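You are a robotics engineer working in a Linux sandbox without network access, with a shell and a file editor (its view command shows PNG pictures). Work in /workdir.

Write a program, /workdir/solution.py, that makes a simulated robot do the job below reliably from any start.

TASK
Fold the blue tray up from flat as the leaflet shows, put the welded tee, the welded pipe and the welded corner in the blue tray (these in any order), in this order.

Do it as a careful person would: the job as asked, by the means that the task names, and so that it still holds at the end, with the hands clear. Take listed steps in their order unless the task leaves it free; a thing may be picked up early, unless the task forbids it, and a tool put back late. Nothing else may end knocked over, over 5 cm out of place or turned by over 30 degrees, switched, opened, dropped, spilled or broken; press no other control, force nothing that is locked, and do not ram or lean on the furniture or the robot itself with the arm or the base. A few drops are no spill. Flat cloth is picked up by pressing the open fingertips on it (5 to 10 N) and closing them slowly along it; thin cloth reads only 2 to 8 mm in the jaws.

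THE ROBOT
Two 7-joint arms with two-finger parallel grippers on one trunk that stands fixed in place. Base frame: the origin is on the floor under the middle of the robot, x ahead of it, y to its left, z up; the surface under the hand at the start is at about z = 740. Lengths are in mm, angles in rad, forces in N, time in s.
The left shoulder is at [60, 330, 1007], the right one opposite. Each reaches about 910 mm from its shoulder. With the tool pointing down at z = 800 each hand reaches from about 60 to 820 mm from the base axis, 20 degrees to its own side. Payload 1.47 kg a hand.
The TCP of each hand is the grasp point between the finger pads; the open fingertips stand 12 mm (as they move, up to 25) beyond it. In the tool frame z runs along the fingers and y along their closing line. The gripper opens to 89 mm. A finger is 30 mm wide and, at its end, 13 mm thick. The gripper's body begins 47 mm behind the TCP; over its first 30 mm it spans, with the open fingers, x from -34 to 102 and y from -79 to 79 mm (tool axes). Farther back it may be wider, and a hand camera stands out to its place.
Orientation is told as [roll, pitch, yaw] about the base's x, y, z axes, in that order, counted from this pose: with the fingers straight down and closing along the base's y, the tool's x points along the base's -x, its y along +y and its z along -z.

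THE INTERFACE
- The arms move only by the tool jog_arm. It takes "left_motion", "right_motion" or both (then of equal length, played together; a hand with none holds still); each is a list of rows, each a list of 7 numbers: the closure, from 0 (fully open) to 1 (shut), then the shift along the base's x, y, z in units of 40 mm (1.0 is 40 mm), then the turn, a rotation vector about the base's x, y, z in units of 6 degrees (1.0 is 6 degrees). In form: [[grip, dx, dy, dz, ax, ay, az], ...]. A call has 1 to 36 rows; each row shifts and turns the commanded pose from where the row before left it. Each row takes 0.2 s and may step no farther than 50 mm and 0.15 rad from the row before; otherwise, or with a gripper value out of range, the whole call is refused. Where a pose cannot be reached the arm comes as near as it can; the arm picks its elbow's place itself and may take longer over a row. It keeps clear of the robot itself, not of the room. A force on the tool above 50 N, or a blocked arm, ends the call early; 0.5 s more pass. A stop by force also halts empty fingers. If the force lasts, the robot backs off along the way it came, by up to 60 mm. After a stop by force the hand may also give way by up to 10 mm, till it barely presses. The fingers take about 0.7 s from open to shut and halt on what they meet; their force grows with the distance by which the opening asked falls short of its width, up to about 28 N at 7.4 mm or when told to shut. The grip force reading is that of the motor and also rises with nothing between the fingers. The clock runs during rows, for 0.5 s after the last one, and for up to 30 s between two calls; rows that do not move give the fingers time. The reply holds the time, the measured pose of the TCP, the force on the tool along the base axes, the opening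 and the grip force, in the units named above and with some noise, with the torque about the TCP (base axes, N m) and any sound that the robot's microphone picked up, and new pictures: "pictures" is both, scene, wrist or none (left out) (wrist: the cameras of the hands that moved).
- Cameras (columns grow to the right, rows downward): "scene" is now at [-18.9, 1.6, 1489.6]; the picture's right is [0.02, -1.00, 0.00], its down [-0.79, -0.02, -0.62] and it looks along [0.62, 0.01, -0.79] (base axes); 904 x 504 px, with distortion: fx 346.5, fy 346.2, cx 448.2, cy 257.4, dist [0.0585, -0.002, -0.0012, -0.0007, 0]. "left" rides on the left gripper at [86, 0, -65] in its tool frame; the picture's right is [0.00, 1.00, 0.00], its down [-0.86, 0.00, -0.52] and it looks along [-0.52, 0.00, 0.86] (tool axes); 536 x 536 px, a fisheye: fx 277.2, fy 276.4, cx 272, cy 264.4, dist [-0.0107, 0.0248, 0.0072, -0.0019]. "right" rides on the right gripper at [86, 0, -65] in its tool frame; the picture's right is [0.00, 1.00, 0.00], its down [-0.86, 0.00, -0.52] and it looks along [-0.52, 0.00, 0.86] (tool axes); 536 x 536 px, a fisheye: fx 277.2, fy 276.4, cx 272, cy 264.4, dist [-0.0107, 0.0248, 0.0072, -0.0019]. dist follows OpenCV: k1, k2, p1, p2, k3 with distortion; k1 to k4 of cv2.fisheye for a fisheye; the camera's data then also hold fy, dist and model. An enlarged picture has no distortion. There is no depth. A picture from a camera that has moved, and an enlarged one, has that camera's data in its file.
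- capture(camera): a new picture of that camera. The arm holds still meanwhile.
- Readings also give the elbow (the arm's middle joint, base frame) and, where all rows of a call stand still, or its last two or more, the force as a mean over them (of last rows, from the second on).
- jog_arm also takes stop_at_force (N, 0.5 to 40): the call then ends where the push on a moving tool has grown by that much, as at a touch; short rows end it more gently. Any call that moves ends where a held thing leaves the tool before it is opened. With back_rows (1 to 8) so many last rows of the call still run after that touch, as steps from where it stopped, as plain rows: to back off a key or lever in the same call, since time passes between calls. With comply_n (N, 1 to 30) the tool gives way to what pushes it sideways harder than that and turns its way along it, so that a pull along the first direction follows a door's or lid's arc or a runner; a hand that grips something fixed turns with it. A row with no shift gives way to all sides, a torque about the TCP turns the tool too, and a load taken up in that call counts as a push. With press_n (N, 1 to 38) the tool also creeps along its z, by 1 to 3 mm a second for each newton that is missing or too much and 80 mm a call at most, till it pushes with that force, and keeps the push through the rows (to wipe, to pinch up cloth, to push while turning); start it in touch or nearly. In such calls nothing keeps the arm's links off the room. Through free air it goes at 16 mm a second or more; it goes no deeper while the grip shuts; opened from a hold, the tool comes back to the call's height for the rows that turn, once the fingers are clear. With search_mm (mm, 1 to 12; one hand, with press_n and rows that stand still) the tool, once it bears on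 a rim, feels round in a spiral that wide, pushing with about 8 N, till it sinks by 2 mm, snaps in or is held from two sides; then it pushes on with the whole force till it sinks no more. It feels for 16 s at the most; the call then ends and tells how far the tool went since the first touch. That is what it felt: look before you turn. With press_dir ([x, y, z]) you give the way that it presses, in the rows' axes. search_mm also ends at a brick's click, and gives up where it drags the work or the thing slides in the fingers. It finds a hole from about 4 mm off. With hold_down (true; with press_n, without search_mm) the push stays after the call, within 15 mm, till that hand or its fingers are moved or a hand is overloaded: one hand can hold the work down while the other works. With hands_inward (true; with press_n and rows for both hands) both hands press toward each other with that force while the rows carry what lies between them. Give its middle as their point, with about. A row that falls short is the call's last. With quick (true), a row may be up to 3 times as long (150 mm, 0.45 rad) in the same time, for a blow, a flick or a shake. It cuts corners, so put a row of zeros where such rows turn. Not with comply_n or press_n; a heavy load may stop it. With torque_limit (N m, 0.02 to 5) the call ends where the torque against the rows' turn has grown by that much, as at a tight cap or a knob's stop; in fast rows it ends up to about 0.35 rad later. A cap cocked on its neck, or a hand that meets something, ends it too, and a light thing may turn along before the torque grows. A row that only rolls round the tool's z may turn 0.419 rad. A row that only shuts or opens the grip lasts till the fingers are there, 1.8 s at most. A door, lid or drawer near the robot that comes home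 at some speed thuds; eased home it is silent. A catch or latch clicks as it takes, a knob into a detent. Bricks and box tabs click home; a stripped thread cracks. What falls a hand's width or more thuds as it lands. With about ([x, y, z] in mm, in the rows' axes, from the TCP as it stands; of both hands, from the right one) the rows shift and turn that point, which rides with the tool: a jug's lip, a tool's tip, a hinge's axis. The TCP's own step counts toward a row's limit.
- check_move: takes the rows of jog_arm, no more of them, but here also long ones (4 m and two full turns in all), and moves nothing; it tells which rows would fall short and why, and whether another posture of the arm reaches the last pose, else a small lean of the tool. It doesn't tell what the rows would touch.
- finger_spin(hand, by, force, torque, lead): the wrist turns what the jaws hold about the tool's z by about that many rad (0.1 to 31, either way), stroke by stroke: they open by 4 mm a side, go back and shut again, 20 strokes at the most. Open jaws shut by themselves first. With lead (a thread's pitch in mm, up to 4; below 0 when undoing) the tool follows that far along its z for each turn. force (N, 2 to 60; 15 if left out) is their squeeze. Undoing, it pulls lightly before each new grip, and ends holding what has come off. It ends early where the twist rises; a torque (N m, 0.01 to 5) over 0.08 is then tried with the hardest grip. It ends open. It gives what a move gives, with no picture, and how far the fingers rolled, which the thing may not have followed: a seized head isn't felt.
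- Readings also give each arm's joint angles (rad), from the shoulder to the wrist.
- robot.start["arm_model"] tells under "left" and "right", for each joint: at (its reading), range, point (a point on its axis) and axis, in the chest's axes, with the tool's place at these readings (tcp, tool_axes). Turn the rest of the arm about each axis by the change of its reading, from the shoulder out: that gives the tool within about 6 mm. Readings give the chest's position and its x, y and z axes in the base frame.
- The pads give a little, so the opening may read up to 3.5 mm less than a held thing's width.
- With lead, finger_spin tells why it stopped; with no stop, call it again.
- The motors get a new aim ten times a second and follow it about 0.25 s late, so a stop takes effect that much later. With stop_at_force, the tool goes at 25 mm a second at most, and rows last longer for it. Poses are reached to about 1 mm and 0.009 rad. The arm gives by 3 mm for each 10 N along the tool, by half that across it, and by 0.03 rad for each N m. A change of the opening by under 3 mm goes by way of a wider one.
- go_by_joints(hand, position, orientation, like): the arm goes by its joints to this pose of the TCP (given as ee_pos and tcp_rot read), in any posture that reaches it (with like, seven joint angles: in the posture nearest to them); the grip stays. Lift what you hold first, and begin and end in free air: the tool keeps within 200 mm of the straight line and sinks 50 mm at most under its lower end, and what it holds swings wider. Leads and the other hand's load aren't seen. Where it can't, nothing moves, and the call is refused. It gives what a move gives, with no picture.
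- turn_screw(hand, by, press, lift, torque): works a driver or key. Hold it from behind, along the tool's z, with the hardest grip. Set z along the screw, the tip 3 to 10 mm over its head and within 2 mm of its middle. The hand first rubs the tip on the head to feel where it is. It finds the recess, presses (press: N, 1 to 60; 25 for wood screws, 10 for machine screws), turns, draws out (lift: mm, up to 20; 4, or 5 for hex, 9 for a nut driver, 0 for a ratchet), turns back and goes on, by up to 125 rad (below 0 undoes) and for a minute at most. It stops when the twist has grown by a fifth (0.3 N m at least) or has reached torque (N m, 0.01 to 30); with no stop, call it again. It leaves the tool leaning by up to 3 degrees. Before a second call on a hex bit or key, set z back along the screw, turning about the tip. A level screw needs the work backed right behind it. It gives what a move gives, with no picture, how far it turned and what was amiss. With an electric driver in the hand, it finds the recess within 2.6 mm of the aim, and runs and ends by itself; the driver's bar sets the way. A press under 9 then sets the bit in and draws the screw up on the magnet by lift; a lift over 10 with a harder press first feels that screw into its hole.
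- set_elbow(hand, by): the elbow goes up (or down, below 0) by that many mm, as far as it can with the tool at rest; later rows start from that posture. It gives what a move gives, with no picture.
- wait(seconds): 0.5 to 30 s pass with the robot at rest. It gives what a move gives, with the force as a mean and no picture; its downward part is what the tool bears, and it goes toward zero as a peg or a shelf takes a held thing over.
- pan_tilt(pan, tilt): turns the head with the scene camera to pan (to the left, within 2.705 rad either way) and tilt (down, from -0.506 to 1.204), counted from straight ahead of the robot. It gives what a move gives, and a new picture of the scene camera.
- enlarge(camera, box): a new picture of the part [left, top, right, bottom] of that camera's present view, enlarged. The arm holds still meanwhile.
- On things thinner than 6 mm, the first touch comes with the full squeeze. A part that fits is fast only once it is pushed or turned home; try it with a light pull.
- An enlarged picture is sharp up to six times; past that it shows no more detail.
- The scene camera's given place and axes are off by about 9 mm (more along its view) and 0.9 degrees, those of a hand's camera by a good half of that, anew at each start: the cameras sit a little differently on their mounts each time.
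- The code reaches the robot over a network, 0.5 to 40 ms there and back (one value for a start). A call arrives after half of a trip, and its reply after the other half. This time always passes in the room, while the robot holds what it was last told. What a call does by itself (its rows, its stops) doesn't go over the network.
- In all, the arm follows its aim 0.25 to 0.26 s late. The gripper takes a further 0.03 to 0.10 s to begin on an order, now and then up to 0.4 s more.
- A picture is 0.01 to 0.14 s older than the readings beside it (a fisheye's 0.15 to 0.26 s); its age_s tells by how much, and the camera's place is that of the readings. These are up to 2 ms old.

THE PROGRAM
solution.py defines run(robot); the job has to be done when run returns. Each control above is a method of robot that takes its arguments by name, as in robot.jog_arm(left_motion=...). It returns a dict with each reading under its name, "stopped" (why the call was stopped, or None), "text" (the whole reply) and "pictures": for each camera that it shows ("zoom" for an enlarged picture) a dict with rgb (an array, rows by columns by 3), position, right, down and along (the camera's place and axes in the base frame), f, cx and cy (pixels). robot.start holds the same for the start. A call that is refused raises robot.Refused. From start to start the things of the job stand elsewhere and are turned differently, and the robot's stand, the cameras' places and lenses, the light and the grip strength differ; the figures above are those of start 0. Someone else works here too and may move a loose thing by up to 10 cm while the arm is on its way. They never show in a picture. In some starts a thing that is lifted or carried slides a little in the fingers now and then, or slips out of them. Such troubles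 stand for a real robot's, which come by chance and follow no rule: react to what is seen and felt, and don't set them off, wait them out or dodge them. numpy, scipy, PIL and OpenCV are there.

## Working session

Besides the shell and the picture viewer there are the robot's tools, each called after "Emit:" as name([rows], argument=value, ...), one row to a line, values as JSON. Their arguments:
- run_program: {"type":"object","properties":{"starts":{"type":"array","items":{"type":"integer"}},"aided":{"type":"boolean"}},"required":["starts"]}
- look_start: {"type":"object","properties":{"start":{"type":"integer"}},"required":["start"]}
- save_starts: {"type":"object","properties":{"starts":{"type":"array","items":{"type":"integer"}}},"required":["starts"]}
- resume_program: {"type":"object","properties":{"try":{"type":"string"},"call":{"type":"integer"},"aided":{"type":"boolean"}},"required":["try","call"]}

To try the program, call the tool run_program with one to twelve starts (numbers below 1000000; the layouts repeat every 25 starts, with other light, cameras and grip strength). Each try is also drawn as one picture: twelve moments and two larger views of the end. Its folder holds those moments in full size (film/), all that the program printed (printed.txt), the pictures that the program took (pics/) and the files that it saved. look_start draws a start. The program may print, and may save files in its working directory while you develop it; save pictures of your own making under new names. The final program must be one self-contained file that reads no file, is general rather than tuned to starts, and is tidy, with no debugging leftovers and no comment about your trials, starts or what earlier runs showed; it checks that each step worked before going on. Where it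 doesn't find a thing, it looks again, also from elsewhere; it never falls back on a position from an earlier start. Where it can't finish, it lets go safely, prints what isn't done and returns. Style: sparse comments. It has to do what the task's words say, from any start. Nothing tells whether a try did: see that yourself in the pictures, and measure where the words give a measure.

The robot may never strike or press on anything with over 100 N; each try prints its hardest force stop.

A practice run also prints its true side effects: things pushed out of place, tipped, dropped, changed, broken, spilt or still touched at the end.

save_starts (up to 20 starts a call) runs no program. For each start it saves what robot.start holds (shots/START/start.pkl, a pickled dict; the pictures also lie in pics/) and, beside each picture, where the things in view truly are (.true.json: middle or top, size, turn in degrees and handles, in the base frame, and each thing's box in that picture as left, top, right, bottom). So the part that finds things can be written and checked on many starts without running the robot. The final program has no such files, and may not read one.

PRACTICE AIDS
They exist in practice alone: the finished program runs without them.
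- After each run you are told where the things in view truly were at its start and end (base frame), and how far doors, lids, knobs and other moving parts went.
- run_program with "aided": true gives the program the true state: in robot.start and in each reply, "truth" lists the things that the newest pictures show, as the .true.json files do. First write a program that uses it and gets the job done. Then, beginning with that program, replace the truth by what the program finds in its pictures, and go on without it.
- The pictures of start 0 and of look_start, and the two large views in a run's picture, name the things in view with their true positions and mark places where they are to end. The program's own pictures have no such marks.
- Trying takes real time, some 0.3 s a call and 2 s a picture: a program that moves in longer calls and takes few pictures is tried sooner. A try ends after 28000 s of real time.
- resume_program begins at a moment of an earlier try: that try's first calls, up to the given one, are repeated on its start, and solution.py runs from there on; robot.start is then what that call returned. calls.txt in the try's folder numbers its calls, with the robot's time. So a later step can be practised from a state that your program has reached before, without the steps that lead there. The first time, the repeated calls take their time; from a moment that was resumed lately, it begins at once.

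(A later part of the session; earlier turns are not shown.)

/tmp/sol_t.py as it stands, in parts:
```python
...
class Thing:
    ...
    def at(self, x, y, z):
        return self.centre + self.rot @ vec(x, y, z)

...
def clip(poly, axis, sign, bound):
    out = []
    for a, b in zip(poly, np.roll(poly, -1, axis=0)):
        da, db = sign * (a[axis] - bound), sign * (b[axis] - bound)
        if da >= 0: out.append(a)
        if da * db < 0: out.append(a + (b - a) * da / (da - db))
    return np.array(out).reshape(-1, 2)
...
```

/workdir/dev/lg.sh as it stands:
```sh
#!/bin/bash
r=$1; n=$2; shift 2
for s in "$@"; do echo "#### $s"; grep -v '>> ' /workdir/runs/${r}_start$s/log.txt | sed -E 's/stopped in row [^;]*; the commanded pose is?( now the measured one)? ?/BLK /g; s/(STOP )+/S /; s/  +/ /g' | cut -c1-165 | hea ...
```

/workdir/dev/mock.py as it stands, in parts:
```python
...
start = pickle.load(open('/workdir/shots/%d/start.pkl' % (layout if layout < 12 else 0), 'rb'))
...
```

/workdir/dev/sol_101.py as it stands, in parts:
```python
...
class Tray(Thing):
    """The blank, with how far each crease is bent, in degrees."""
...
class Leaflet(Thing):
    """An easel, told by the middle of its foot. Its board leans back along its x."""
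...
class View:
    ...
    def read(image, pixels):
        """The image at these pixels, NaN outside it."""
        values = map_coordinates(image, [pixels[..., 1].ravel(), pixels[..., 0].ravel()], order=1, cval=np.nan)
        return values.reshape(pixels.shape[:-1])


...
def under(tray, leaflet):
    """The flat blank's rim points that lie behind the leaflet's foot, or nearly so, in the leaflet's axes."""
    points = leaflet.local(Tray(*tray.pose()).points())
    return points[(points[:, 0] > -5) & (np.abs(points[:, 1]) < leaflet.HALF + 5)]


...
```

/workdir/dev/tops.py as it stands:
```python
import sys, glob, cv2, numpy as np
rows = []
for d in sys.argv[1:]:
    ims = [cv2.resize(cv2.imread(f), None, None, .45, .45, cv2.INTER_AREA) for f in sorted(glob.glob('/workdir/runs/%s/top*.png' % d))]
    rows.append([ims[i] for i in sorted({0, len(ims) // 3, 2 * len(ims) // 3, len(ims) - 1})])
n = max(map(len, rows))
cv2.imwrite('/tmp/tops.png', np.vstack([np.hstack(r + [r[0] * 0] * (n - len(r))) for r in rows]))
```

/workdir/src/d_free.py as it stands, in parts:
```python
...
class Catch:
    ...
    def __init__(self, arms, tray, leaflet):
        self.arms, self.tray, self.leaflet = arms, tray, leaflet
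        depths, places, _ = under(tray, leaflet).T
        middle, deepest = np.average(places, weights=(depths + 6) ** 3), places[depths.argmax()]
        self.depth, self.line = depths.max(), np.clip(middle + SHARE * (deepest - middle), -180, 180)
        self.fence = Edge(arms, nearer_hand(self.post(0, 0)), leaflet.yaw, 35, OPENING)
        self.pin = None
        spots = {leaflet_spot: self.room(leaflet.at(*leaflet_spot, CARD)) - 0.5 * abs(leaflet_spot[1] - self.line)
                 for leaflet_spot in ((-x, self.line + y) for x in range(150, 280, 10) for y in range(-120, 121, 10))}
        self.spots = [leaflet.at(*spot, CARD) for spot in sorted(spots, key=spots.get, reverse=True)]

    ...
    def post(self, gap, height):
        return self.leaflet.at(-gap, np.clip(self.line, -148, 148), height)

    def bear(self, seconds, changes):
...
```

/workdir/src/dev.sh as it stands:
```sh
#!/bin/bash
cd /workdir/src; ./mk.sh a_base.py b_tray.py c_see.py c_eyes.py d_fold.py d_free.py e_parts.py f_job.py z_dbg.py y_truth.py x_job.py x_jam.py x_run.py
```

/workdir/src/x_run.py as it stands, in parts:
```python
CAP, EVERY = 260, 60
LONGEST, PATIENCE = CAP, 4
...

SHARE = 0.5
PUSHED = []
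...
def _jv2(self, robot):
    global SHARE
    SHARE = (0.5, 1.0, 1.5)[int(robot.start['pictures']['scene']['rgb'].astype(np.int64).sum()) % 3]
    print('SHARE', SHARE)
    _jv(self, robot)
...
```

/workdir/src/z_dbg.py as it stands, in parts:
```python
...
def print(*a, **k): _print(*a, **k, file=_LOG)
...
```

```bash
cd /workdir; for s in 192 217 242 267 292 317 342 367; do echo "## $s $(head -1 runs/102_start$s/log.txt)"; grep -E "t=[0-9]+" runs/102_start$s/log.txt | tail -n +4 | sed 's/STOP/S/g' | cut -c1-165; done; python3 dev/tops.py 102_start217 102_start317 102_start292
```

```text
## 192 SHARE 1.5
   92 t=160 e1.0 P [-97 107] [5 0] [10  0 35] F [ 35 110] [-16   0  12] T 629 -28 6 L 723 32 16 w:38@-52 e:40@84
   140 t=220 e1.0 P [-99 106] [6 0] [13  1 33] F [ 72 110] [-21   2   9] T 634 -24 7 L 731 37 16 w:34@-51 e:35@86
   156 t=292 e1.0 P [-102  106] [5 0] [10  0 36] F [ 90 114] [-14  -3   9] T 640 -21 9 L 743 42 15 w:24@-48 e:23@89
== 188 t=327 T 651 -19 5 L 778 40 6 | true T 652 -21 5
## 217 SHARE 1.0
   94 t=157 e1.0 P [-95  74] [5 0] [11  0 34] F [42 92] [-15   1  12] T 628 -29 6 L 722 30 16 w:39@-51 e:40@85 e:0@-155
   136 t=218 e1.0 P [-98  72] [5 0] [ 6 -2 40] F [81 92] [-27   7  19] T 631 -26 6 L 729 33 15 w:34@-51 e:35@86
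S S S S == 182 t=297 T 545 40 5 L 685 107 19 e:0@93 | true T 548 42 6
## 242 SHARE 1.5
   92 t=162 e1.0 P [-101  102] [4 0] [ 9 -1 33] F [ 39 110] [-18   0  13] T 627 -27 7 L 721 33 17 w:38@-51 e:40@86
   134 t=222 e1.0 P [-101  102] [6 0] [ 9  0 37] F [ 68 108] [-22  -1   8] T 631 -24 8 L 727 39 16 w:33@-51 e:33@86 e:1@-156
   158 t=296 e1.0 P [-106  101] [5 0] [ 8  0 37] F [ 93 116] [-12  -2  11] T 637 -19 10 L 741 47 15 w:20@-48 e:19@89
== 186 t=328 T 642 -29 7 L 768 35 7 | true T 650 -23 7
## 267 SHARE 0.5
   94 t=144 e1.0 P [-97  56] [ 3 -1] [ 7 -1 35] F [39 71] [-24   3  15] T 634 -25 7 L 727 34 17 w:40@-50 e:41@87 e:1@-155
   114 t=206 e1.0 P [-99  55] [5 0] [11  0 36] F [58 73] [-23   3  14] T 637 -23 7 L 733 37 16 w:35@-50 e:36@87 e:0@-154
S S S S == 174 t=290 T 535 51 7 L 673 119 20 | true T 540 50 7
## 292 SHARE 1.0
   95 t=157 e1.0 P [-97  66] [ 4 -1] [ 9 -1 34] F [43 92] [-16   1  12] T 627 -22 7 L 720 39 17 w:39@-52 e:41@85 e:0@-156
   133 t=234 e1.0 P [-99  66] [ 6 -1] [13 -1 34] F [84 92] [-19   3  13] T 631 -20 7 L 728 41 16 w:34@-51 e:35@86
S S S == 183 t=295 T 421 77 4 L 566 133 18 | true T 422 81 5
## 317 SHARE 0.5
   93 t=157 e1.0 P [-93  57] [ 4 -1] [ 9 -1 34] F [40 72] [-17   0  12] T 625 -27 6 L 718 33 16 w:39@-53 e:41@84 e:1@-157
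   139 t=227 e1.0 P [-96  56] [6 0] [ 8 -3 38] F [82 73] [-22   6  18] T 629 -24 6 L 727 36 15 w:34@-52 e:35@85
S    158 t=255 e0.9 P [-148   40] [ 3 -1] [ 6 -1 30] F [106  76] [-1  0 -1] T 676 -10 4 L 791 48 14 w:20@18 e:21@86
S == 182 t=284 T 549 49 6 L 689 116 19 e:0@93 | true T 556 48 5
## 342 SHARE 0.5
   94 t=147 e1.0 P [-94  64] [ 5 -1] [10 -2 36] F [37 70] [-23   0  13] T 628 -25 7 L 720 36 17 w:40@-52 e:42@84 e:1@-158
   134 t=209 e1.0 P [-95  65] [6 0] [14  1 36] F [70 71] [-19   0   8] T 631 -22 8 L 727 39 17 w:35@-50 e:36@87
S    159 t=254 e0.9 P [-149   44] [ 0 -1] [ 3  1 29] F [105  75] [0 0 0] T 675 -2 6 L 790 59 15 w:17@20 e:18@87
== 189 t=285 T 419 81 10 L 572 144 14 | true T 419 82 11
## 367 SHARE 1.5
   95 t=141 e1.0 P [-101  106] [ 4 -1] [ 6 -1 35] F [ 34 110] [-21   2  14] T 633 -23 6 L 726 36 17 w:41@-52 e:43@84
   127 t=202 e1.0 P [-103  105] [6 0] [10  1 34] F [ 58 108] [-23   0  12] T 638 -19 7 L 734 42 16 w:35@-51 e:36@86
   161 t=270 e1.0 P [-103  106] [6 0] [11  0 34] F [ 88 111] [-21   4  15] T 642 -16 9 L 741 47 16 w:28@-48 e:28@89 e:1@-153
== 197 t=328 T 657 -11 7 L 785 56 6 | true T 658 -13 7
```

View /tmp/tops.png

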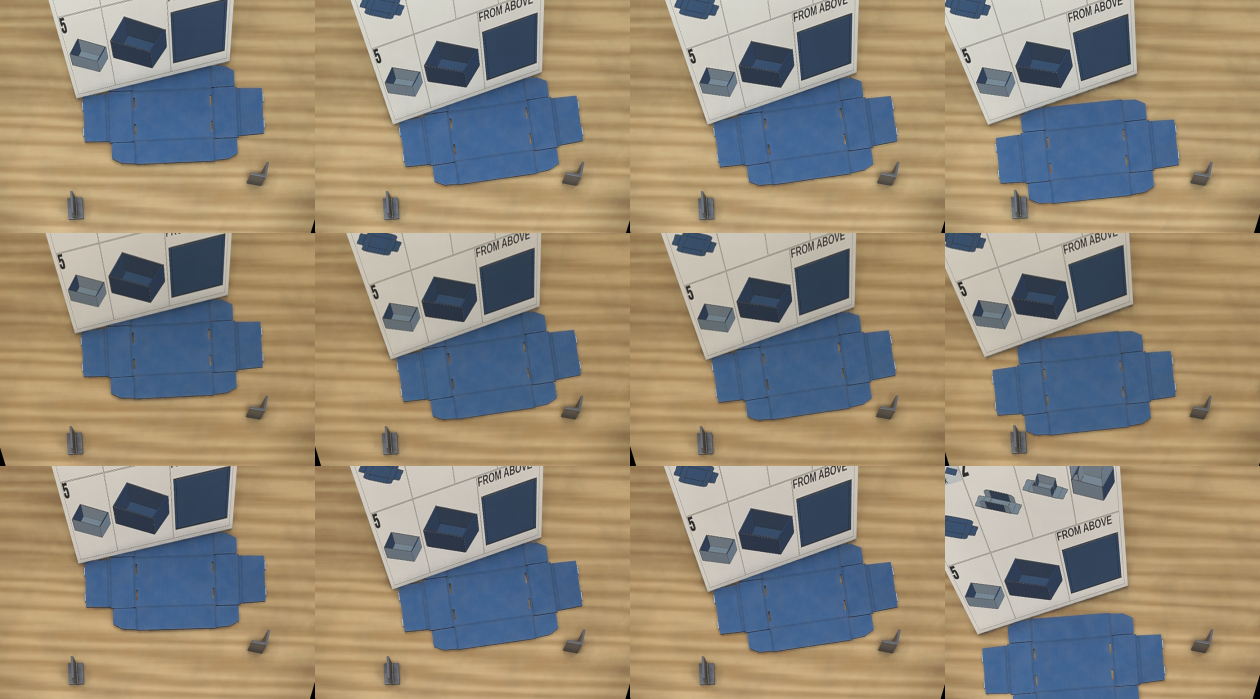

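```bash
cd /workdir; dev/lg.sh 099 8 94 119 | cut -c1-170; python3 - <<'EOF'
import numpy as np
exec(open('/workdir/dev/sol_101.py').read())
for name,t,l in (('17',(596,-44,9),(684,19,20)),('19',(639,-21,3),(770,-80,16)),('0',(589,-29,-14),(727,-87,1)),('4',(557,-37,59),(762,-50,17)),('4b',(527,63,56),(748,-75,9)),('22',(573,27,-51),(773,-32,8)),('9',(562,163,-44),(750,97,5)),('18',(546,53,-59),(719,-116,6)),('21',(595,106,-69),(740,-20,-1)),('8',(582,72,61),(751,-21,5)),('3',(521,-136,-93),(701,-152,-4))):
    d,p,_=under(Tray(*t),Leaflet(*l)).T
    m=np.average(p,weights=(d+6)**3); print(name,'depth %.0f mid %.0f deepest %.0f line1.5 %.0f range %.0f..%.0f'%(d.max(),m,p[d.argmax()],m+1.5*(p[d.argmax()]-m),p.min(),p.max()))
EOF
```

```text
#### 94
== 10 t=11 T 660 -25 1 L 789 -87 15 w:43@111 e:47@192 | true T 665 -17 2
== 31 t=51 T 614 -36 5 L 746 -90 19 w:43@112 e:47@192 | true T 620 -28 5
== 52 t=87 T 611 -36 4 L 744 -91 19 w:43@112 e:48@192 | true T 617 -28 5
 86 t=161 e1.0 P [-71 42] [ 4 -1] [ 8 1 33] F [ 12 153] [-22 0 10] T 628 -24 4 L 766 -80 20 w:43@121 e:48@193
 124 t=363 e1.0 P [-72 42] [8 0] [15 -2 33] F [ 26 149] [-24 -1 11] T 633 -22 4 L 784 -77 21 w:34@137 e:40@194
 156 t=568 e1.0 P [-75 41] [9 0] [19 1 36] F [ 35 149] [-27 0 12] T 635 -21 3 L 799 -74 23 w:28@147 e:36@194
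 180 t=779 e1.0 P [-80 39] [8 0] [17 -1 36] F [ 46 153] [-22 3 13] T 639 -20 3 L 819 -71 27 w:24@158 e:35@196
S == 209 t=815 T 686 66 -16 L 859 -33 12 w:15@159 e:28@191 | true T 699 89 -19
#### 119
== 11 t=16 T 654 -21 1 L 783 -83 15 w:42@112 e:46@192 | true T 665 -17 2
== 32 t=55 T 614 -30 5 L 747 -83 19 w:43@110 e:47@192 | true T 628 -26 6
== 53 t=92 T 608 -31 5 L 741 -85 19 w:43@111 e:47@192 | true T 621 -27 6
 89 t=172 e1.0 P [-75 48] [ 4 -1] [ 9 -1 33] F [ 15 153] [-21 0 12] T 630 -25 4 L 768 -81 20 w:43@121 e:48@193
 133 t=392 e1.0 P [-78 48] [7 0] [15 0 34] F [ 30 149] [-25 -1 12] T 635 -23 4 L 786 -79 21 w:34@137 e:40@195
 165 t=597 e1.0 P [-83 46] [7 0] [16 1 34] F [ 39 148] [-25 -1 13] T 639 -22 3 L 799 -76 22 w:28@145 e:36@193
 191 t=798 e1.0 P [-85 46] [8 0] [16 0 35] F [ 47 148] [-25 0 12] T 642 -21 3 L 813 -73 24 w:24@152 e:32@194
S == 220 t=871 T 665 57 -9 L 842 -25 16 w:17@159 e:29@193 | true T 682 75 -13
17 depth 45 mid 43 deepest 84 line1.5 104 range -177..195
19 depth 43 mid 161 deepest 200 line1.5 220 range -25..214
0 depth 20 mid 151 deepest 163 line1.5 168 range 56..197
4 depth 10 mid -58 deepest -63 line1.5 -65 range -79..47
4b depth 17 mid 53 deepest 50 line1.5 48 range 28..155
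22 depth 44 mid 164 deepest 160 line1.5 159 range 56..212
9 depth 36 mid 184 deepest 196 line1.5 202 range 70..214
18 depth 53 mid 187 deepest 214 line1.5 228 range 116..214
21 depth 96 mid 160 deepest 160 line1.5 160 range 42..214
8 depth 70 mid 27 deepest 21 line1.5 18 range -74..157
3 depth 59 mid 6 deepest -49 line1.5 -77 range -57..70
```

```bash
cd /workdir/src; python3 - <<'EOF'
def sub(f, a, b):
    s = open(f).read(); assert s.count(a) == 1, (f, a, s.count(a)); open(f, 'w').write(s.replace(a, b))
sub('d_free.py', "middle + SHARE * (deepest - middle)", "middle + 1.5 * (deepest - middle)")
import shutil; shutil.copy('d_free.py', '../dev/d_free_two_fingers.py')
sub('d_free.py', """        return self.leaflet.at(-gap, np.clip(self.line, -148, 148), height)
""", """        y = np.clip(self.line, -148, 148) if abs(self.line) < SINGLE else OUT * np.sign(self.line)
        return self.leaflet.at(-gap, y, height)
""")
s = open('x_run.py').read()
s = s.replace('CAP, EVERY = 260, 60', 'CAP, EVERY = 290, 60').replace('global SHARE', 'global OUT').replace("SHARE = (0.5, 1.0, 1.5)[int(robot.start['pictures']['scene']['rgb'].astype(np.int64).sum()) % 3]", "OUT = (226, 244)[int(robot.start['pictures']['scene']['rgb'].astype(np.int64).sum()) % 2]").replace("print('SHARE', SHARE)", "print('OUT', OUT)").replace('SHARE = 0.5', 'SINGLE, OUT = 150, 226')
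open('x_run.py', 'w').write(s)
EOF
./dev.sh; cd ..; timeout 100 python3 dev/mock.py 095_start69 100 8 2>&1 | tail -5 | cut -c1-200
```

```text
== 51 t=35 T 662 -24 0 L 821 -89 19 w:27@149 e:34@196 | true T 665 -17 2
>> 52 push
== 84 t=60 T 649 -12 0 L 808 -81 18 w:27@150 e:34@193 | true T 665 -17 2
Not done: folding the tray, the tee, the pipe, the corner (dev stop after a push).
```

Emit:
run_program(starts=[194,219,244,269,150,175,159,147], aided=true)

```text
start 194: the program ran to its end; ended at 412 s after 183 calls; force stops 0; side effects: none; picture: runs/103_start194/film.png
truly, at the start (base frame, mm): blue tray middle [666.0, -18.0, 742.0], turned 92.0 degrees; welded tee middle [434.0, 113.0, 758.0], turned 158.0 degrees; blue tray inside top [662.0, -18.0, 744.0], turned 92.0 degrees; welded pipe middle [454.0, -385.0, 760.0], turned -40.0 degrees; welded corner middle [608.0, -393.0, 758.0], turned -89.0 degrees; blue tray right back ear middle [565.0, 114.0, 742.0], turned to -0.0 degrees (shut 90.0, open 0.0); blue tray back wall middle [567.0, -21.0, 742.0], turned to 0.0 degrees (shut 90.0, open 0.0); blue tray left back ear middle [573.0, -156.0, 742.0], turned to 0.0 degrees (shut 90.0, open 0.0); blue tray left inner wall middle [672.0, -227.0, 742.0], turned to -0.0 degrees (shut 90.0, open 0.0); blue tray right outer wall middle [661.0, 122.0, 742.0], turned to -0.0 degrees (shut 90.0, open 0.0); blue tray right wall top middle [660.0, 157.0, 742.0], turned to -0.0 degrees (shut 90.0, open 0.0); blue tray right inner wall middle [659.0, 191.0, 742.0], turned to -0.0 degrees (shut 90.0, open 0.0); blue tray left wall top middle [671.0, -193.0, 742.0], turned to -0.0 degrees (shut 90.0, open 0.0); blue tray left outer wall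 middle [670.0, -158.0, 742.0], turned to -0.0 degrees (shut 90.0, open 0.0); blue tray right front ear middle [758.0, 120.0, 744.0], turned to 1.3 degrees (shut 90.0, open 0.0); blue tray left front ear middle [766.0, -150.0, 743.0], turned to -0.0 degrees (shut 90.0, open 0.0)
truly, at the end (base frame, mm): blue tray middle [644.0, -9.0, 742.0], turned 95.0 degrees; welded tee middle [434.0, 113.0, 758.0], turned 158.0 degrees; blue tray inside top [640.0, -9.0, 744.0], turned 95.0 degrees; welded pipe middle [454.0, -385.0, 760.0], turned -40.0 degrees; welded corner middle [608.0, -393.0, 758.0], turned -89.0 degrees; long apron middle [604.0, -751.0, 767.0], turned 0.0 degrees; blue tray right inner wall middle [625.0, 200.0, 742.0], turned to -0.0 degrees (shut 90.0, open 0.0); blue tray left inner wall middle [662.0, -217.0, 742.0], turned to -0.0 degrees (shut 90.0, open 0.0); blue tray left back ear middle [560.0, -152.0, 742.0], turned to 0.2 degrees (shut 90.0, open 0.0); blue tray right wall top middle [628.0, 165.0, 742.0], turned to -0.0 degrees (shut 90.0, open 0.0); blue tray left wall top middle [659.0, -183.0, 742.0], turned to -0.0 degrees (shut 90.0, open 0.0); blue tray right back ear middle [535.0, 117.0, 742.0], turned to 0.2 degrees (shut 90.0, open 0.0); long apron middle [604.0, -797.0, 767.0], turned 0.0 degrees
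truly, parts that move: blue tray right back ear turns from 90 (shut) to 0 (open) degrees: -0 at the start, -0 to 0.2 on the way, 0.2 at the end; blue tray back wall turns from 90 (shut) to 0 (open) degrees: 0 at the start, 0 to 0.7 on the way, 0.5 at the end; blue tray left back ear turns from 90 (shut) to 0 (open) degrees: 0 at the start, 0 to 0.2 on the way, 0.2 at the end; blue tray left inner wall turns from 90 (shut) to 0 (open) degrees: -0 at the start, -0 to -0 on the way, -0 at the end; blue tray right outer wall turns from 90 (shut) to 0 (open) degrees: -0 at the start, -0.1 to 0.3 on the way, -0.1 at the end; blue tray right wall top turns from 90 (shut) to 0 (open) degrees: -0 at the start, -0 to -0 on the way, -0 at the end; blue tray right inner wall turns from 90 (shut) to 0 (open) degrees: -0 at the start, -0 to -0 on the way, -0 at the end; blue tray left wall top turns from 90 (shut) to 0 (open) degrees: -0 at the start, -0 to -0 on the way, -0 at the end
Not done: folding the tray, the tee, the pipe, the corner (dev stop after a push).

start 219: the program ran to its end; ended at 390 s after 177 calls; force stops 0; side effects: none; picture: runs/103_start219/film.png
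truly, at the start (base frame, mm): blue tray middle [666.0, -18.0, 742.0], turned 92.0 degrees; welded tee middle [434.0, 114.0, 758.0], turned 158.0 degrees; blue tray inside top [662.0, -18.0, 744.0], turned 92.0 degrees; welded pipe middle [454.0, -385.0, 760.0], turned -40.0 degrees; welded corner middle [608.0, -392.0, 758.0], turned -89.0 degrees; blue tray right back ear middle [565.0, 114.0, 742.0], turned to -0.0 degrees (shut 90.0, open 0.0); blue tray back wall middle [567.0, -21.0, 742.0], turned to 0.0 degrees (shut 90.0, open 0.0); blue tray right outer wall middle [661.0, 122.0, 742.0], turned to -0.0 degrees (shut 90.0, open 0.0); blue tray right wall top middle [660.0, 157.0, 742.0], turned to -0.0 degrees (shut 90.0, open 0.0); blue tray right inner wall middle [659.0, 191.0, 742.0], turned to -0.0 degrees (shut 90.0, open 0.0); blue tray left back ear middle [573.0, -155.0, 742.0], turned to 0.0 degrees (shut 90.0, open 0.0); blue tray left inner wall middle [672.0, -227.0, 742.0], turned to -0.0 degrees (shut 90.0, open 0.0); blue tray left wall top middle [671.0, -192.0, 742.0], turned to -0.0 degrees (shut 90.0, open 0.0); blue tray left outer wall middle [670.0, -158.0, 742.0], turned to -0.0 degrees (shut 90.0, open 0.0); blue tray right front ear middle [758.0, 120.0, 744.0], turned to 1.3 degrees (shut 90.0, open 0.0); blue tray front wall middle [764.0, -15.0, 743.0], turned to -0.3 degrees (shut 90.0, open 0.0)
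truly, at the end (base frame, mm): blue tray middle [649.0, -7.0, 742.0], turned 97.0 degrees; welded tee middle [434.0, 114.0, 758.0], turned 158.0 degrees; blue tray inside top [645.0, -8.0, 744.0], turned 97.0 degrees; welded pipe middle [454.0, -385.0, 760.0], turned -40.0 degrees; welded corner middle [608.0, -392.0, 758.0], turned -89.0 degrees; long apron middle [604.0, -751.0, 767.0], turned 0.0 degrees; blue tray right inner wall middle [625.0, 201.0, 744.0], turned to -0.0 degrees (shut 90.0, open 0.0); blue tray left back ear middle [568.0, -152.0, 742.0], turned to 0.3 degrees (shut 90.0, open 0.0); blue tray left inner wall middle [673.0, -215.0, 742.0], turned to -0.0 degrees (shut 90.0, open 0.0); blue tray right wall top middle [629.0, 166.0, 743.0], turned to -0.0 degrees (shut 90.0, open 0.0); long apron middle [604.0, -797.0, 767.0], turned 0.0 degrees; blue tray right back ear middle [537.0, 116.0, 743.0], turned to 0.2 degrees (shut 90.0, open 0.0); blue tray left wall top middle [669.0, -181.0, 742.0], turned to -0.0 degrees (shut 90.0, open 0.0)
truly, parts that move: blue tray right back ear turns from 90 (shut) to 0 (open) degrees: -0 at the start, -0 to 0.2 on the way, 0.2 at the end; blue tray back wall turns from 90 (shut) to 0 (open) degrees: 0 at the start, 0 to 0.7 on the way, 0.1 at the end; blue tray right outer wall turns from 90 (shut) to 0 (open) degrees: -0 at the start, -0 to 0.3 on the way, 0.3 at the end; blue tray right wall top turns from 90 (shut) to 0 (open) degrees: -0 at the start, -0 to -0 on the way, -0 at the end; blue tray right inner wall turns from 90 (shut) to 0 (open) degrees: -0 at the start, -0 to -0 on the way, -0 at the end; blue tray left back ear turns from 90 (shut) to 0 (open) degrees: 0 at the start, 0 to 0.3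 on the way, 0.3 at the end; blue tray left inner wall turns from 90 (shut) to 0 (open) degrees: -0 at the start, -0 to -0 on the way, -0 at the end; blue tray left wall top turns from 90 (shut) to 0 (open) degrees: -0 at the start, -0 to -0 on the way, -0 at the end
Not done: folding the tray, the tee, the pipe, the corner (dev stop after a push).

start 244: the program ran to its end; ended at 402 s after 176 calls; force stops 0; side effects: none; picture: runs/103_start244/film.png
truly, at the start (base frame, mm): blue tray middle [666.0, -18.0, 742.0], turned 92.0 degrees; welded tee middle [434.0, 113.0, 758.0], turned 158.0 degrees; blue tray inside top [662.0, -18.0, 744.0], turned 92.0 degrees; welded pipe middle [454.0, -385.0, 760.0], turned -40.0 degrees; welded corner middle [608.0, -393.0, 758.0], turned -89.0 degrees; blue tray right back ear middle [565.0, 114.0, 742.0], turned to -0.0 degrees (shut 90.0, open 0.0); blue tray left inner wall middle [672.0, -227.0, 742.0], turned to -0.0 degrees (shut 90.0, open 0.0); blue tray back wall middle [567.0, -21.0, 742.0], turned to 0.0 degrees (shut 90.0, open 0.0); blue tray left back ear middle [573.0, -156.0, 742.0], turned to 0.0 degrees (shut 90.0, open 0.0); blue tray left wall top middle [671.0, -193.0, 742.0], turned to -0.0 degrees (shut 90.0, open 0.0); blue tray left outer wall middle [670.0, -158.0, 742.0], turned to -0.0 degrees (shut 90.0, open 0.0); blue tray right outer wall middle [661.0, 122.0, 742.0], turned to -0.0 degrees (shut 90.0, open 0.0); blue tray right wall top middle [660.0, 157.0, 742.0], turned to -0.0 degrees (shut 90.0, open 0.0); long apron middle [604.0, -751.0, 767.0], turned 0.0 degrees; blue tray right inner wall middle [659.0, 191.0, 742.0], turned to -0.0 degrees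 (shut 90.0, open 0.0)
truly, at the end (base frame, mm): blue tray middle [639.0, -12.0, 742.0], turned 95.0 degrees; welded tee middle [434.0, 113.0, 758.0], turned 158.0 degrees; blue tray inside top [635.0, -12.0, 744.0], turned 95.0 degrees; welded pipe middle [454.0, -385.0, 760.0], turned -40.0 degrees; welded corner middle [608.0, -393.0, 758.0], turned -89.0 degrees; long apron middle [604.0, -751.0, 767.0], turned 0.0 degrees; blue tray right inner wall middle [622.0, 196.0, 743.0], turned to -0.0 degrees (shut 90.0, open 0.0); blue tray left inner wall middle [655.0, -221.0, 742.0], turned to -0.0 degrees (shut 90.0, open 0.0); blue tray left back ear middle [553.0, -154.0, 742.0], turned to 0.2 degrees (shut 90.0, open 0.0); blue tray left wall top middle [653.0, -186.0, 742.0], turned to -0.0 degrees (shut 90.0, open 0.0); blue tray right wall top middle [625.0, 162.0, 743.0], turned to -0.0 degrees (shut 90.0, open 0.0); long apron middle [604.0, -797.0, 767.0], turned 0.0 degrees; blue tray right back ear middle [532.0, 115.0, 742.0], turned to 0.3 degrees (shut 90.0, open 0.0)
truly, parts that move: blue tray right back ear turns from 90 (shut) to 0 (open) degrees: -0 at the start, -0 to 0.3 on the way, 0.3 at the end; blue tray left inner wall turns from 90 (shut) to 0 (open) degrees: -0 at the start, -0 to -0 on the way, -0 at the end; blue tray back wall turns from 90 (shut) to 0 (open) degrees: 0 at the start, 0 to 0.7 on the way, 0.2 at the end; blue tray left back ear turns from 90 (shut) to 0 (open) degrees: 0 at the start, 0 to 0.2 on the way, 0.2 at the end; blue tray left wall top turns from 90 (shut) to 0 (open) degrees: -0 at the start, -0 to -0 on the way, -0 at the end; blue tray left outer wall turns from 90 (shut) to 0 (open) degrees: -0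 at the start, -0 to 0.3 on the way, 0.3 at the end; blue tray right outer wall turns from 90 (shut) to 0 (open) degrees: -0 at the start, -0 to 0.3 on the way, 0.1 at the end; blue tray right wall top turns from 90 (shut) to 0 (open) degrees: -0 at the start, -0 to -0 on the way, -0 at the end
Not done: folding the tray, the tee, the pipe, the corner (dev stop after a push).

start 269: the program ran to its end; ended at 388 s after 179 calls; force stops 0; side effects: none; picture: runs/103_start269/film.png
truly, at the start (base frame, mm): blue tray middle [666.0, -18.0, 742.0], turned 92.0 degrees; welded tee middle [434.0, 114.0, 758.0], turned 158.0 degrees; blue tray inside top [662.0, -18.0, 744.0], turned 92.0 degrees; welded pipe middle [454.0, -385.0, 760.0], turned -40.0 degrees; welded corner middle [608.0, -392.0, 758.0], turned -89.0 degrees; blue tray right back ear middle [565.0, 114.0, 742.0], turned to -0.0 degrees (shut 90.0, open 0.0); blue tray back wall middle [567.0, -21.0, 742.0], turned to 0.0 degrees (shut 90.0, open 0.0); blue tray right outer wall middle [661.0, 122.0, 742.0], turned to -0.0 degrees (shut 90.0, open 0.0); blue tray right wall top middle [660.0, 157.0, 742.0], turned to -0.0 degrees (shut 90.0, open 0.0); blue tray right inner wall middle [659.0, 191.0, 742.0], turned to -0.0 degrees (shut 90.0, open 0.0); blue tray left back ear middle [573.0, -155.0, 742.0], turned to 0.0 degrees (shut 90.0, open 0.0); blue tray right front ear middle [758.0, 120.0, 744.0], turned to 1.3 degrees (shut 90.0, open 0.0); blue tray front wall middle [764.0, -15.0, 743.0], turned to -0.3 degrees (shut 90.0, open 0.0); blue tray left inner wall middle [672.0, -227.0, 742.0], turned to -0.0 degrees (shut 90.0, open 0.0); blue tray left outer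 wall middle [670.0, -158.0, 742.0], turned to -0.0 degrees (shut 90.0, open 0.0); blue tray left wall top middle [671.0, -192.0, 742.0], turned to -0.0 degrees (shut 90.0, open 0.0)
truly, at the end (base frame, mm): blue tray middle [641.0, -14.0, 742.0], turned 95.0 degrees; welded tee middle [434.0, 114.0, 758.0], turned 158.0 degrees; blue tray inside top [637.0, -14.0, 744.0], turned 95.0 degrees; welded pipe middle [454.0, -385.0, 760.0], turned -40.0 degrees; welded corner middle [608.0, -392.0, 758.0], turned -89.0 degrees; long apron middle [604.0, -751.0, 767.0], turned 0.0 degrees; blue tray right inner wall middle [624.0, 194.0, 743.0], turned to -0.0 degrees (shut 90.0, open 0.0); blue tray left inner wall middle [659.0, -222.0, 742.0], turned to -0.0 degrees (shut 90.0, open 0.0); blue tray left back ear middle [556.0, -157.0, 742.0], turned to 0.3 degrees (shut 90.0, open 0.0); blue tray left wall top middle [656.0, -188.0, 742.0], turned to -0.0 degrees (shut 90.0, open 0.0); blue tray right wall top middle [627.0, 160.0, 743.0], turned to -0.0 degrees (shut 90.0, open 0.0); long apron middle [604.0, -797.0, 767.0], turned 0.0 degrees; blue tray right back ear middle [534.0, 112.0, 742.0], turned to 0.3 degrees (shut 90.0, open 0.0)
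truly, parts that move: blue tray right back ear turns from 90 (shut) to 0 (open) degrees: -0 at the start, -0 to 0.3 on the way, 0.3 at the end; blue tray back wall turns from 90 (shut) to 0 (open) degrees: 0 at the start, 0 to 0.7 on the way, 0.4 at the end; blue tray right outer wall turns from 90 (shut) to 0 (open) degrees: -0 at the start, -0 to 0.3 on the way, 0.2 at the end; blue tray right wall top turns from 90 (shut) to 0 (open) degrees: -0 at the start, -0 to -0 on the way, -0 at the end; blue tray right inner wall turns from 90 (shut) to 0 (open) degrees: -0 at the start, -0 to -0 on the way, -0 at the end; blue tray left back ear turns from 90 (shut) to 0 (open) degrees: 0 at the start, 0 to 0.3 on the way, 0.3 at the end; blue tray right front ear turns from 90 (shut) to 0 (open) degrees: 1.3 at the start, 1.1 to 1.3 on the way, 1.2 at the end; blue tray front wall turns from 90 (shut) to 0 (open) degrees: -0.3 at the start, -0.6 to -0.1 on the way, -0.4 at the end
Not done: folding the tray, the tee, the pipe, the corner (dev stop after a push).

start 150: the program ran to its end; ended at 277 s after 177 calls; force stops 8, the hardest at 50 N; side effects: none; picture: runs/103_start150/film.png
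truly, at the start (base frame, mm): blue tray middle [618.0, -36.0, 743.0], turned 74.0 degrees; welded tee middle [564.0, 298.0, 758.0], turned 31.0 degrees; blue tray inside top [614.0, -35.0, 744.0], turned 74.0 degrees; welded pipe middle [548.0, -401.0, 760.0], turned -156.0 degrees; welded corner middle [609.0, -439.0, 758.0], turned -97.0 degrees; blue tray left inner wall middle [561.0, -237.0, 744.0], turned to -0.0 degrees (shut 90.0, open 0.0); blue tray left wall top middle [571.0, -204.0, 744.0], turned to -0.0 degrees (shut 90.0, open 0.0); blue tray left outer wall middle [580.0, -171.0, 744.0], turned to -0.3 degrees (shut 90.0, open 0.0); blue tray left back ear middle [488.0, -139.0, 743.0], turned to -0.0 degrees (shut 90.0, open 0.0); blue tray right back ear middle [562.0, 120.0, 742.0], turned to 0.4 degrees (shut 90.0, open 0.0); blue tray left front ear middle [675.0, -192.0, 744.0], turned to -0.0 degrees (shut 90.0, open 0.0); blue tray back wall middle [524.0, -9.0, 742.0], turned to 0.0 degrees (shut 90.0, open 0.0); blue tray right outer wall middle [656.0, 99.0, 742.0], turned to 0.2 degrees (shut 90.0, open 0.0); blue tray right wall top middle [666.0, 133.0, 742.0], turned to 0.0 degrees (shut 90.0, open 0.0); blue tray right inner wall middle [675.0, 166.0, 742.0], turned to 0.0 degrees (shut 90.0, open 0.0); blue tray front wall middle [713.0, -62.0, 743.0], turned to 0.3 degrees (shut 90.0, open 0.0)
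truly, at the end (base frame, mm): blue tray middle [634.0, 66.0, 741.0], turned 70.0 degrees; welded tee middle [564.0, 298.0, 758.0], turned 31.0 degrees; blue tray inside top [631.0, 68.0, 743.0], turned 70.0 degrees; welded pipe middle [548.0, -401.0, 760.0], turned -156.0 degrees; welded corner middle [609.0, -439.0, 758.0], turned -97.0 degrees; blue tray right back ear middle [589.0, 226.0, 742.0], turned to 0.2 degrees (shut 90.0, open 0.0); long apron middle [604.0, -751.0, 767.0], turned 0.0 degrees; blue tray right inner wall middle [705.0, 263.0, 742.0], turned to 0.1 degrees (shut 90.0, open 0.0); blue tray right wall top middle [693.0, 231.0, 742.0], turned to 0.1 degrees (shut 90.0, open 0.0); blue tray left inner wall middle [564.0, -131.0, 742.0], turned to -0.0 degrees (shut 90.0, open 0.0); blue tray right outer wall middle [681.0, 198.0, 742.0], turned to 0.0 degrees (shut 90.0, open 0.0); long apron middle [604.0, -797.0, 767.0], turned 0.0 degrees
truly, parts that move: blue tray left inner wall turns from 90 (shut) to 0 (open) degrees: -0 at the start, -0 to -0 on the way, -0 at the end; blue tray left wall top turns from 90 (shut) to 0 (open) degrees: -0 at the start, -0 to 0.2 on the way, -0 at the end; blue tray left outer wall turns from 90 (shut) to 0 (open) degrees: -0.3 at the start, -0.6 to 1 on the way, 0 at the end; blue tray left back ear turns from 90 (shut) to 0 (open) degrees: -0 at the start, -0 to 0.8 on the way, 0.4 at the end; blue tray right back ear turns from 90 (shut) to 0 (open) degrees: 0.4 at the start, -0.2 to 1.2 on the way, 0.2 at the end; blue tray left front ear turns from 90 (shut) to 0 (open) degrees: -0 at the start, -0 to -0 on the way, -0 at the end; blue tray back wall turns from 90 (shut) to 0 (open) degrees: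 0 at the start, 0 to 2 on the way, 0 at the end; blue tray right outer wall turns from 90 (shut) to 0 (open) degrees: 0.2 at the start, -0.7 to 2.2 on the way, 0 at the end
Not done: folding the tray, the tee, the pipe, the corner (dev stop after a push).

start 175: the program ran to its end; ended at 272 s after 174 calls; force stops 11, the hardest at 50 N; side effects: none; picture: runs/103_start175/film.png
truly, at the start (base frame, mm): blue tray middle [618.0, -36.0, 743.0], turned 74.0 degrees; welded tee middle [564.0, 298.0, 758.0], turned 31.0 degrees; blue tray inside top [614.0, -35.0, 744.0], turned 74.0 degrees; welded pipe middle [548.0, -401.0, 760.0], turned -156.0 degrees; welded corner middle [609.0, -439.0, 758.0], turned -97.0 degrees; blue tray right back ear middle [562.0, 120.0, 742.0], turned to 0.4 degrees (shut 90.0, open 0.0); blue tray back wall middle [524.0, -9.0, 742.0], turned to 0.0 degrees (shut 90.0, open 0.0); blue tray left inner wall middle [561.0, -237.0, 744.0], turned to -0.0 degrees (shut 90.0, open 0.0); blue tray left wall top middle [571.0, -204.0, 744.0], turned to -0.0 degrees (shut 90.0, open 0.0); blue tray left back ear middle [488.0, -139.0, 743.0], turned to -0.0 degrees (shut 90.0, open 0.0); blue tray right outer wall middle [656.0, 99.0, 742.0], turned to 0.2 degrees (shut 90.0, open 0.0); blue tray right wall top middle [666.0, 133.0, 742.0], turned to 0.0 degrees (shut 90.0, open 0.0); blue tray left outer wall middle [580.0, -171.0, 744.0], turned to -0.3 degrees (shut 90.0, open 0.0); blue tray right inner wall middle [675.0, 166.0, 742.0], turned to 0.0 degrees (shut 90.0, open 0.0); blue tray left front ear middle [675.0, -192.0, 744.0], turned to -0.0 degrees (shut 90.0, open 0.0); blue tray right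 front ear middle [748.0, 68.0, 743.0], turned to 1.5 degrees (shut 90.0, open 0.0)
truly, at the end (base frame, mm): blue tray middle [647.0, 83.0, 741.0], turned 72.0 degrees; welded tee middle [564.0, 298.0, 758.0], turned 31.0 degrees; blue tray inside top [643.0, 84.0, 743.0], turned 72.0 degrees; welded pipe middle [548.0, -401.0, 760.0], turned -156.0 degrees; welded corner middle [609.0, -439.0, 758.0], turned -97.0 degrees; blue tray right back ear middle [598.0, 242.0, 742.0], turned to 0.4 degrees (shut 90.0, open 0.0); long apron middle [604.0, -751.0, 767.0], turned 0.0 degrees; blue tray right inner wall middle [713.0, 282.0, 742.0], turned to 0.0 degrees (shut 90.0, open 0.0); blue tray right wall top middle [702.0, 249.0, 742.0], turned to -0.0 degrees (shut 90.0, open 0.0); blue tray right outer wall middle [691.0, 216.0, 742.0], turned to 0.0 degrees (shut 90.0, open 0.0); long apron middle [604.0, -797.0, 767.0], turned 0.0 degrees; blue tray back wall middle [554.0, 114.0, 742.0], turned to 0.2 degrees (shut 90.0, open 0.0)
truly, parts that move: blue tray right back ear turns from 90 (shut) to 0 (open) degrees: 0.4 at the start, -0.2 to 1.3 on the way, 0.4 at the end; blue tray back wall turns from 90 (shut) to 0 (open) degrees: 0 at the start, -0.2 to 2.5 on the way, 0.2 at the end; blue tray left inner wall turns from 90 (shut) to 0 (open) degrees: -0 at the start, -0 to -0 on the way, -0 at the end; blue tray left wall top turns from 90 (shut) to 0 (open) degrees: -0 at the start, -0.2 to 0.1 on the way, -0.1 at the end; blue tray left back ear turns from 90 (shut) to 0 (open) degrees: -0 at the start, -0 to 1.1 on the way, 0.9 at the end; blue tray right outer wall turns from 90 (shut) to 0 (open) degrees: 0.2 at the start, -0.7 to 2.4 on the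 way, 0 at the end; blue tray right wall top turns from 90 (shut) to 0 (open) degrees: 0 at the start, -0.3 to 0.2 on the way, -0 at the end; blue tray left outer wall turns from 90 (shut) to 0 (open) degrees: -0.3 at the start, -0.8 to 1.1 on the way, 0.1 at the end
Not done: folding the tray, the tee, the pipe, the corner (dev stop after a push).

start 159: the program ran to its end; ended at 400 s after 354 calls; force stops 0; side effects: none; picture: runs/103_start159/film.png
truly, at the start (base frame, mm): blue tray middle [564.0, 167.0, 742.0], turned -134.0 degrees; welded tee middle [512.0, 396.0, 758.0], turned -21.0 degrees; blue tray inside top [566.0, 165.0, 744.0], turned -134.0 degrees; welded pipe middle [649.0, -130.0, 760.0], turned -80.0 degrees; welded corner middle [604.0, -58.0, 758.0], turned -148.0 degrees; blue tray right back ear middle [539.0, 3.0, 745.0], turned to -0.0 degrees (shut 90.0, open 0.0); blue tray right inner wall middle [418.0, 17.0, 742.0], turned to -0.0 degrees (shut 90.0, open 0.0); blue tray right wall top middle [442.0, 42.0, 742.0], turned to -0.0 degrees (shut 90.0, open 0.0); blue tray right outer wall middle [466.0, 67.0, 742.0], turned to 0.1 degrees (shut 90.0, open 0.0); blue tray front wall middle [493.0, 236.0, 742.0], turned to 0.8 degrees (shut 90.0, open 0.0); blue tray left front ear middle [588.0, 332.0, 742.0], turned to -0.0 degrees (shut 90.0, open 0.0); blue tray back wall middle [634.0, 99.0, 745.0], turned to 2.2 degrees (shut 90.0, open 0.0); blue tray right front ear middle [400.0, 138.0, 742.0], turned to 0.4 degrees (shut 90.0, open 0.0); blue tray left outer wall middle [661.0, 268.0, 744.0], turned to 2.7 degrees (shut 90.0, open 0.0); blue tray left wall top middle [685.0, 293.0, 745.0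], turned to -0.6 degrees (shut 90.0, open 0.0); leaflet middle [846.0, 112.0, 874.0], turned -84.0 degrees
truly, at the end (base frame, mm): blue tray middle [591.0, 177.0, 743.0], turned -131.0 degrees; welded tee middle [512.0, 396.0, 758.0], turned -21.0 degrees; blue tray inside top [594.0, 174.0, 744.0], turned -131.0 degrees; welded pipe middle [649.0, -130.0, 760.0], turned -80.0 degrees; welded corner middle [604.0, -58.0, 758.0], turned -148.0 degrees; blue tray left front ear middle [608.0, 342.0, 742.0], turned to 0.9 degrees (shut 90.0, open 0.0); blue tray front wall middle [517.0, 242.0, 742.0], turned to 1.0 degrees (shut 90.0, open 0.0); blue tray left outer wall middle [684.0, 282.0, 744.0], turned to 2.2 degrees (shut 90.0, open 0.0); blue tray left wall top middle [707.0, 308.0, 745.0], turned to 0.2 degrees (shut 90.0, open 0.0); blue tray left inner wall middle [729.0, 334.0, 746.0], turned to -1.5 degrees (shut 90.0, open 0.0); long apron middle [604.0, -751.0, 767.0], turned 0.0 degrees; blue tray right front ear middle [429.0, 140.0, 742.0], turned to 0.4 degrees (shut 90.0, open 0.0); long apron middle [604.0, -797.0, 767.0], turned 0.0 degrees
truly, parts that move: blue tray right back ear turns from 90 (shut) to 0 (open) degrees: -0 at the start, -0 to -0 on the way, -0 at the end; blue tray right inner wall turns from 90 (shut) to 0 (open) degrees: -0 at the start, -0 to -0 on the way, -0 at the end; blue tray right wall top turns from 90 (shut) to 0 (open) degrees: -0 at the start, -0.1 to -0 on the way, -0.1 at the end; blue tray right outer wall turns from 90 (shut) to 0 (open) degrees: 0.1 at the start, 0 to 0.6 on the way, 0 at the end; blue tray front wall turns from 90 (shut) to 0 (open) degrees: 0.8 at the start, 0.5 to 1 on the way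, 1 at the end; blue tray left front ear turns from 90 (shut) to 0 (open) degrees: -0 at the start, -0 to 1.2 on the way, 0.9 at the end; blue tray back wall turns from 90 (shut) to 0 (open) degrees: 2.2 at the start, 1.3 to 2.5 on the way, 1.4 at the end; blue tray right front ear turns from 90 (shut) to 0 (open) degrees: 0.4 at the start, 0.4 to 0.5 on the way, 0.4 at the end
Not done: folding the tray, the tee, the pipe, the corner (dev stop after a push).

start 147: the program ran to its end; ended at 379 s after 221 calls; force stops 1, the hardest at 50 N; side effects: none; picture: runs/103_start147/film.png
truly, at the start (base frame, mm): blue tray middle [596.0, 22.0, 743.0], turned -138.0 degrees; welded tee middle [548.0, 405.0, 758.0], turned -66.0 degrees; blue tray inside top [599.0, 19.0, 745.0], turned -138.0 degrees; welded pipe middle [683.0, -272.0, 760.0], turned 153.0 degrees; welded corner middle [650.0, -200.0, 758.0], turned -83.0 degrees; blue tray right inner wall middle [441.0, -118.0, 743.0], turned to 0.0 degrees (shut 90.0, open 0.0); blue tray right back ear middle [561.0, -140.0, 746.0], turned to -0.0 degrees (shut 90.0, open 0.0); blue tray right wall top middle [467.0, -95.0, 743.0], turned to 0.0 degrees (shut 90.0, open 0.0); blue tray right outer wall middle [492.0, -72.0, 743.0], turned to -0.0 degrees (shut 90.0, open 0.0); blue tray front wall middle [531.0, 95.0, 742.0], turned to 1.7 degrees (shut 90.0, open 0.0); blue tray right front ear middle [432.0, 4.0, 742.0], turned to 0.1 degrees (shut 90.0, open 0.0); blue tray left front ear middle [632.0, 184.0, 742.0], turned to 0.0 degrees (shut 90.0, open 0.0); blue tray back wall middle [662.0, -51.0, 746.0], turned to -1.0 degrees (shut 90.0, open 0.0); blue tray left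 outer wall middle [700.0, 116.0, 744.0], turned to 0.5 degrees (shut 90.0, open 0.0); blue tray left wall top middle [726.0, 139.0, 744.0], turned to 1.0 degrees (shut 90.0, open 0.0)
truly, at the end (base frame, mm): blue tray middle [591.0, 36.0, 743.0], turned -144.0 degrees; welded tee middle [548.0, 405.0, 758.0], turned -66.0 degrees; blue tray inside top [593.0, 32.0, 744.0], turned -144.0 degrees; welded pipe middle [683.0, -272.0, 760.0], turned 153.0 degrees; welded corner middle [650.0, -200.0, 758.0], turned -83.0 degrees; long apron middle [604.0, -651.0, 767.0], turned 0.0 degrees; long apron middle [604.0, -697.0, 767.0], turned 0.0 degrees; long rib middle [604.0, -743.0, 767.0], turned 0.0 degrees; blue tray left front ear middle [643.0, 193.0, 742.0], turned to 0.2 degrees (shut 90.0, open 0.0); long rib middle [604.0, -789.0, 767.0], turned 0.0 degrees; blue tray right back ear middle [538.0, -122.0, 744.0], turned to -0.2 degrees (shut 90.0, open 0.0); blue tray front wall middle [533.0, 115.0, 742.0], turned to 1.0 degrees (shut 90.0, open 0.0)
truly, parts that move: blue tray right inner wall turns from 90 (shut) to 0 (open) degrees: 0 at the start, -0.1 to 0 on the way, -0.1 at the end; blue tray right back ear turns from 90 (shut) to 0 (open) degrees: -0 at the start, -0.3 to -0 on the way, -0.2 at the end; blue tray right wall top turns from 90 (shut) to 0 (open) degrees: 0 at the start, -0.3 to 0 on the way, -0.3 at the end; blue tray right outer wall turns from 90 (shut) to 0 (open) degrees: -0 at the start, -0.1 to 0.6 on the way, 0.3 at the end; blue tray front wall turns from 90 (shut) to 0 (open) degrees: 1.7 at the start, 0.6 to 1.9 on the way, 1 at the end; blue tray right front ear turns from 90 (shut) to 0 (open) degrees: 0.1 at the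 start, 0 to 0.6 on the way, 0.2 at the end; blue tray left front ear turns from 90 (shut) to 0 (open) degrees: 0 at the start, 0 to 1.3 on the way, 0.2 at the end; blue tray back wall turns from 90 (shut) to 0 (open) degrees: -1 at the start, -1.2 to 0.5 on the way, -0.6 at the end
Not done: folding the tray, the tee, the pipe, the corner (dev stop after a push).
```

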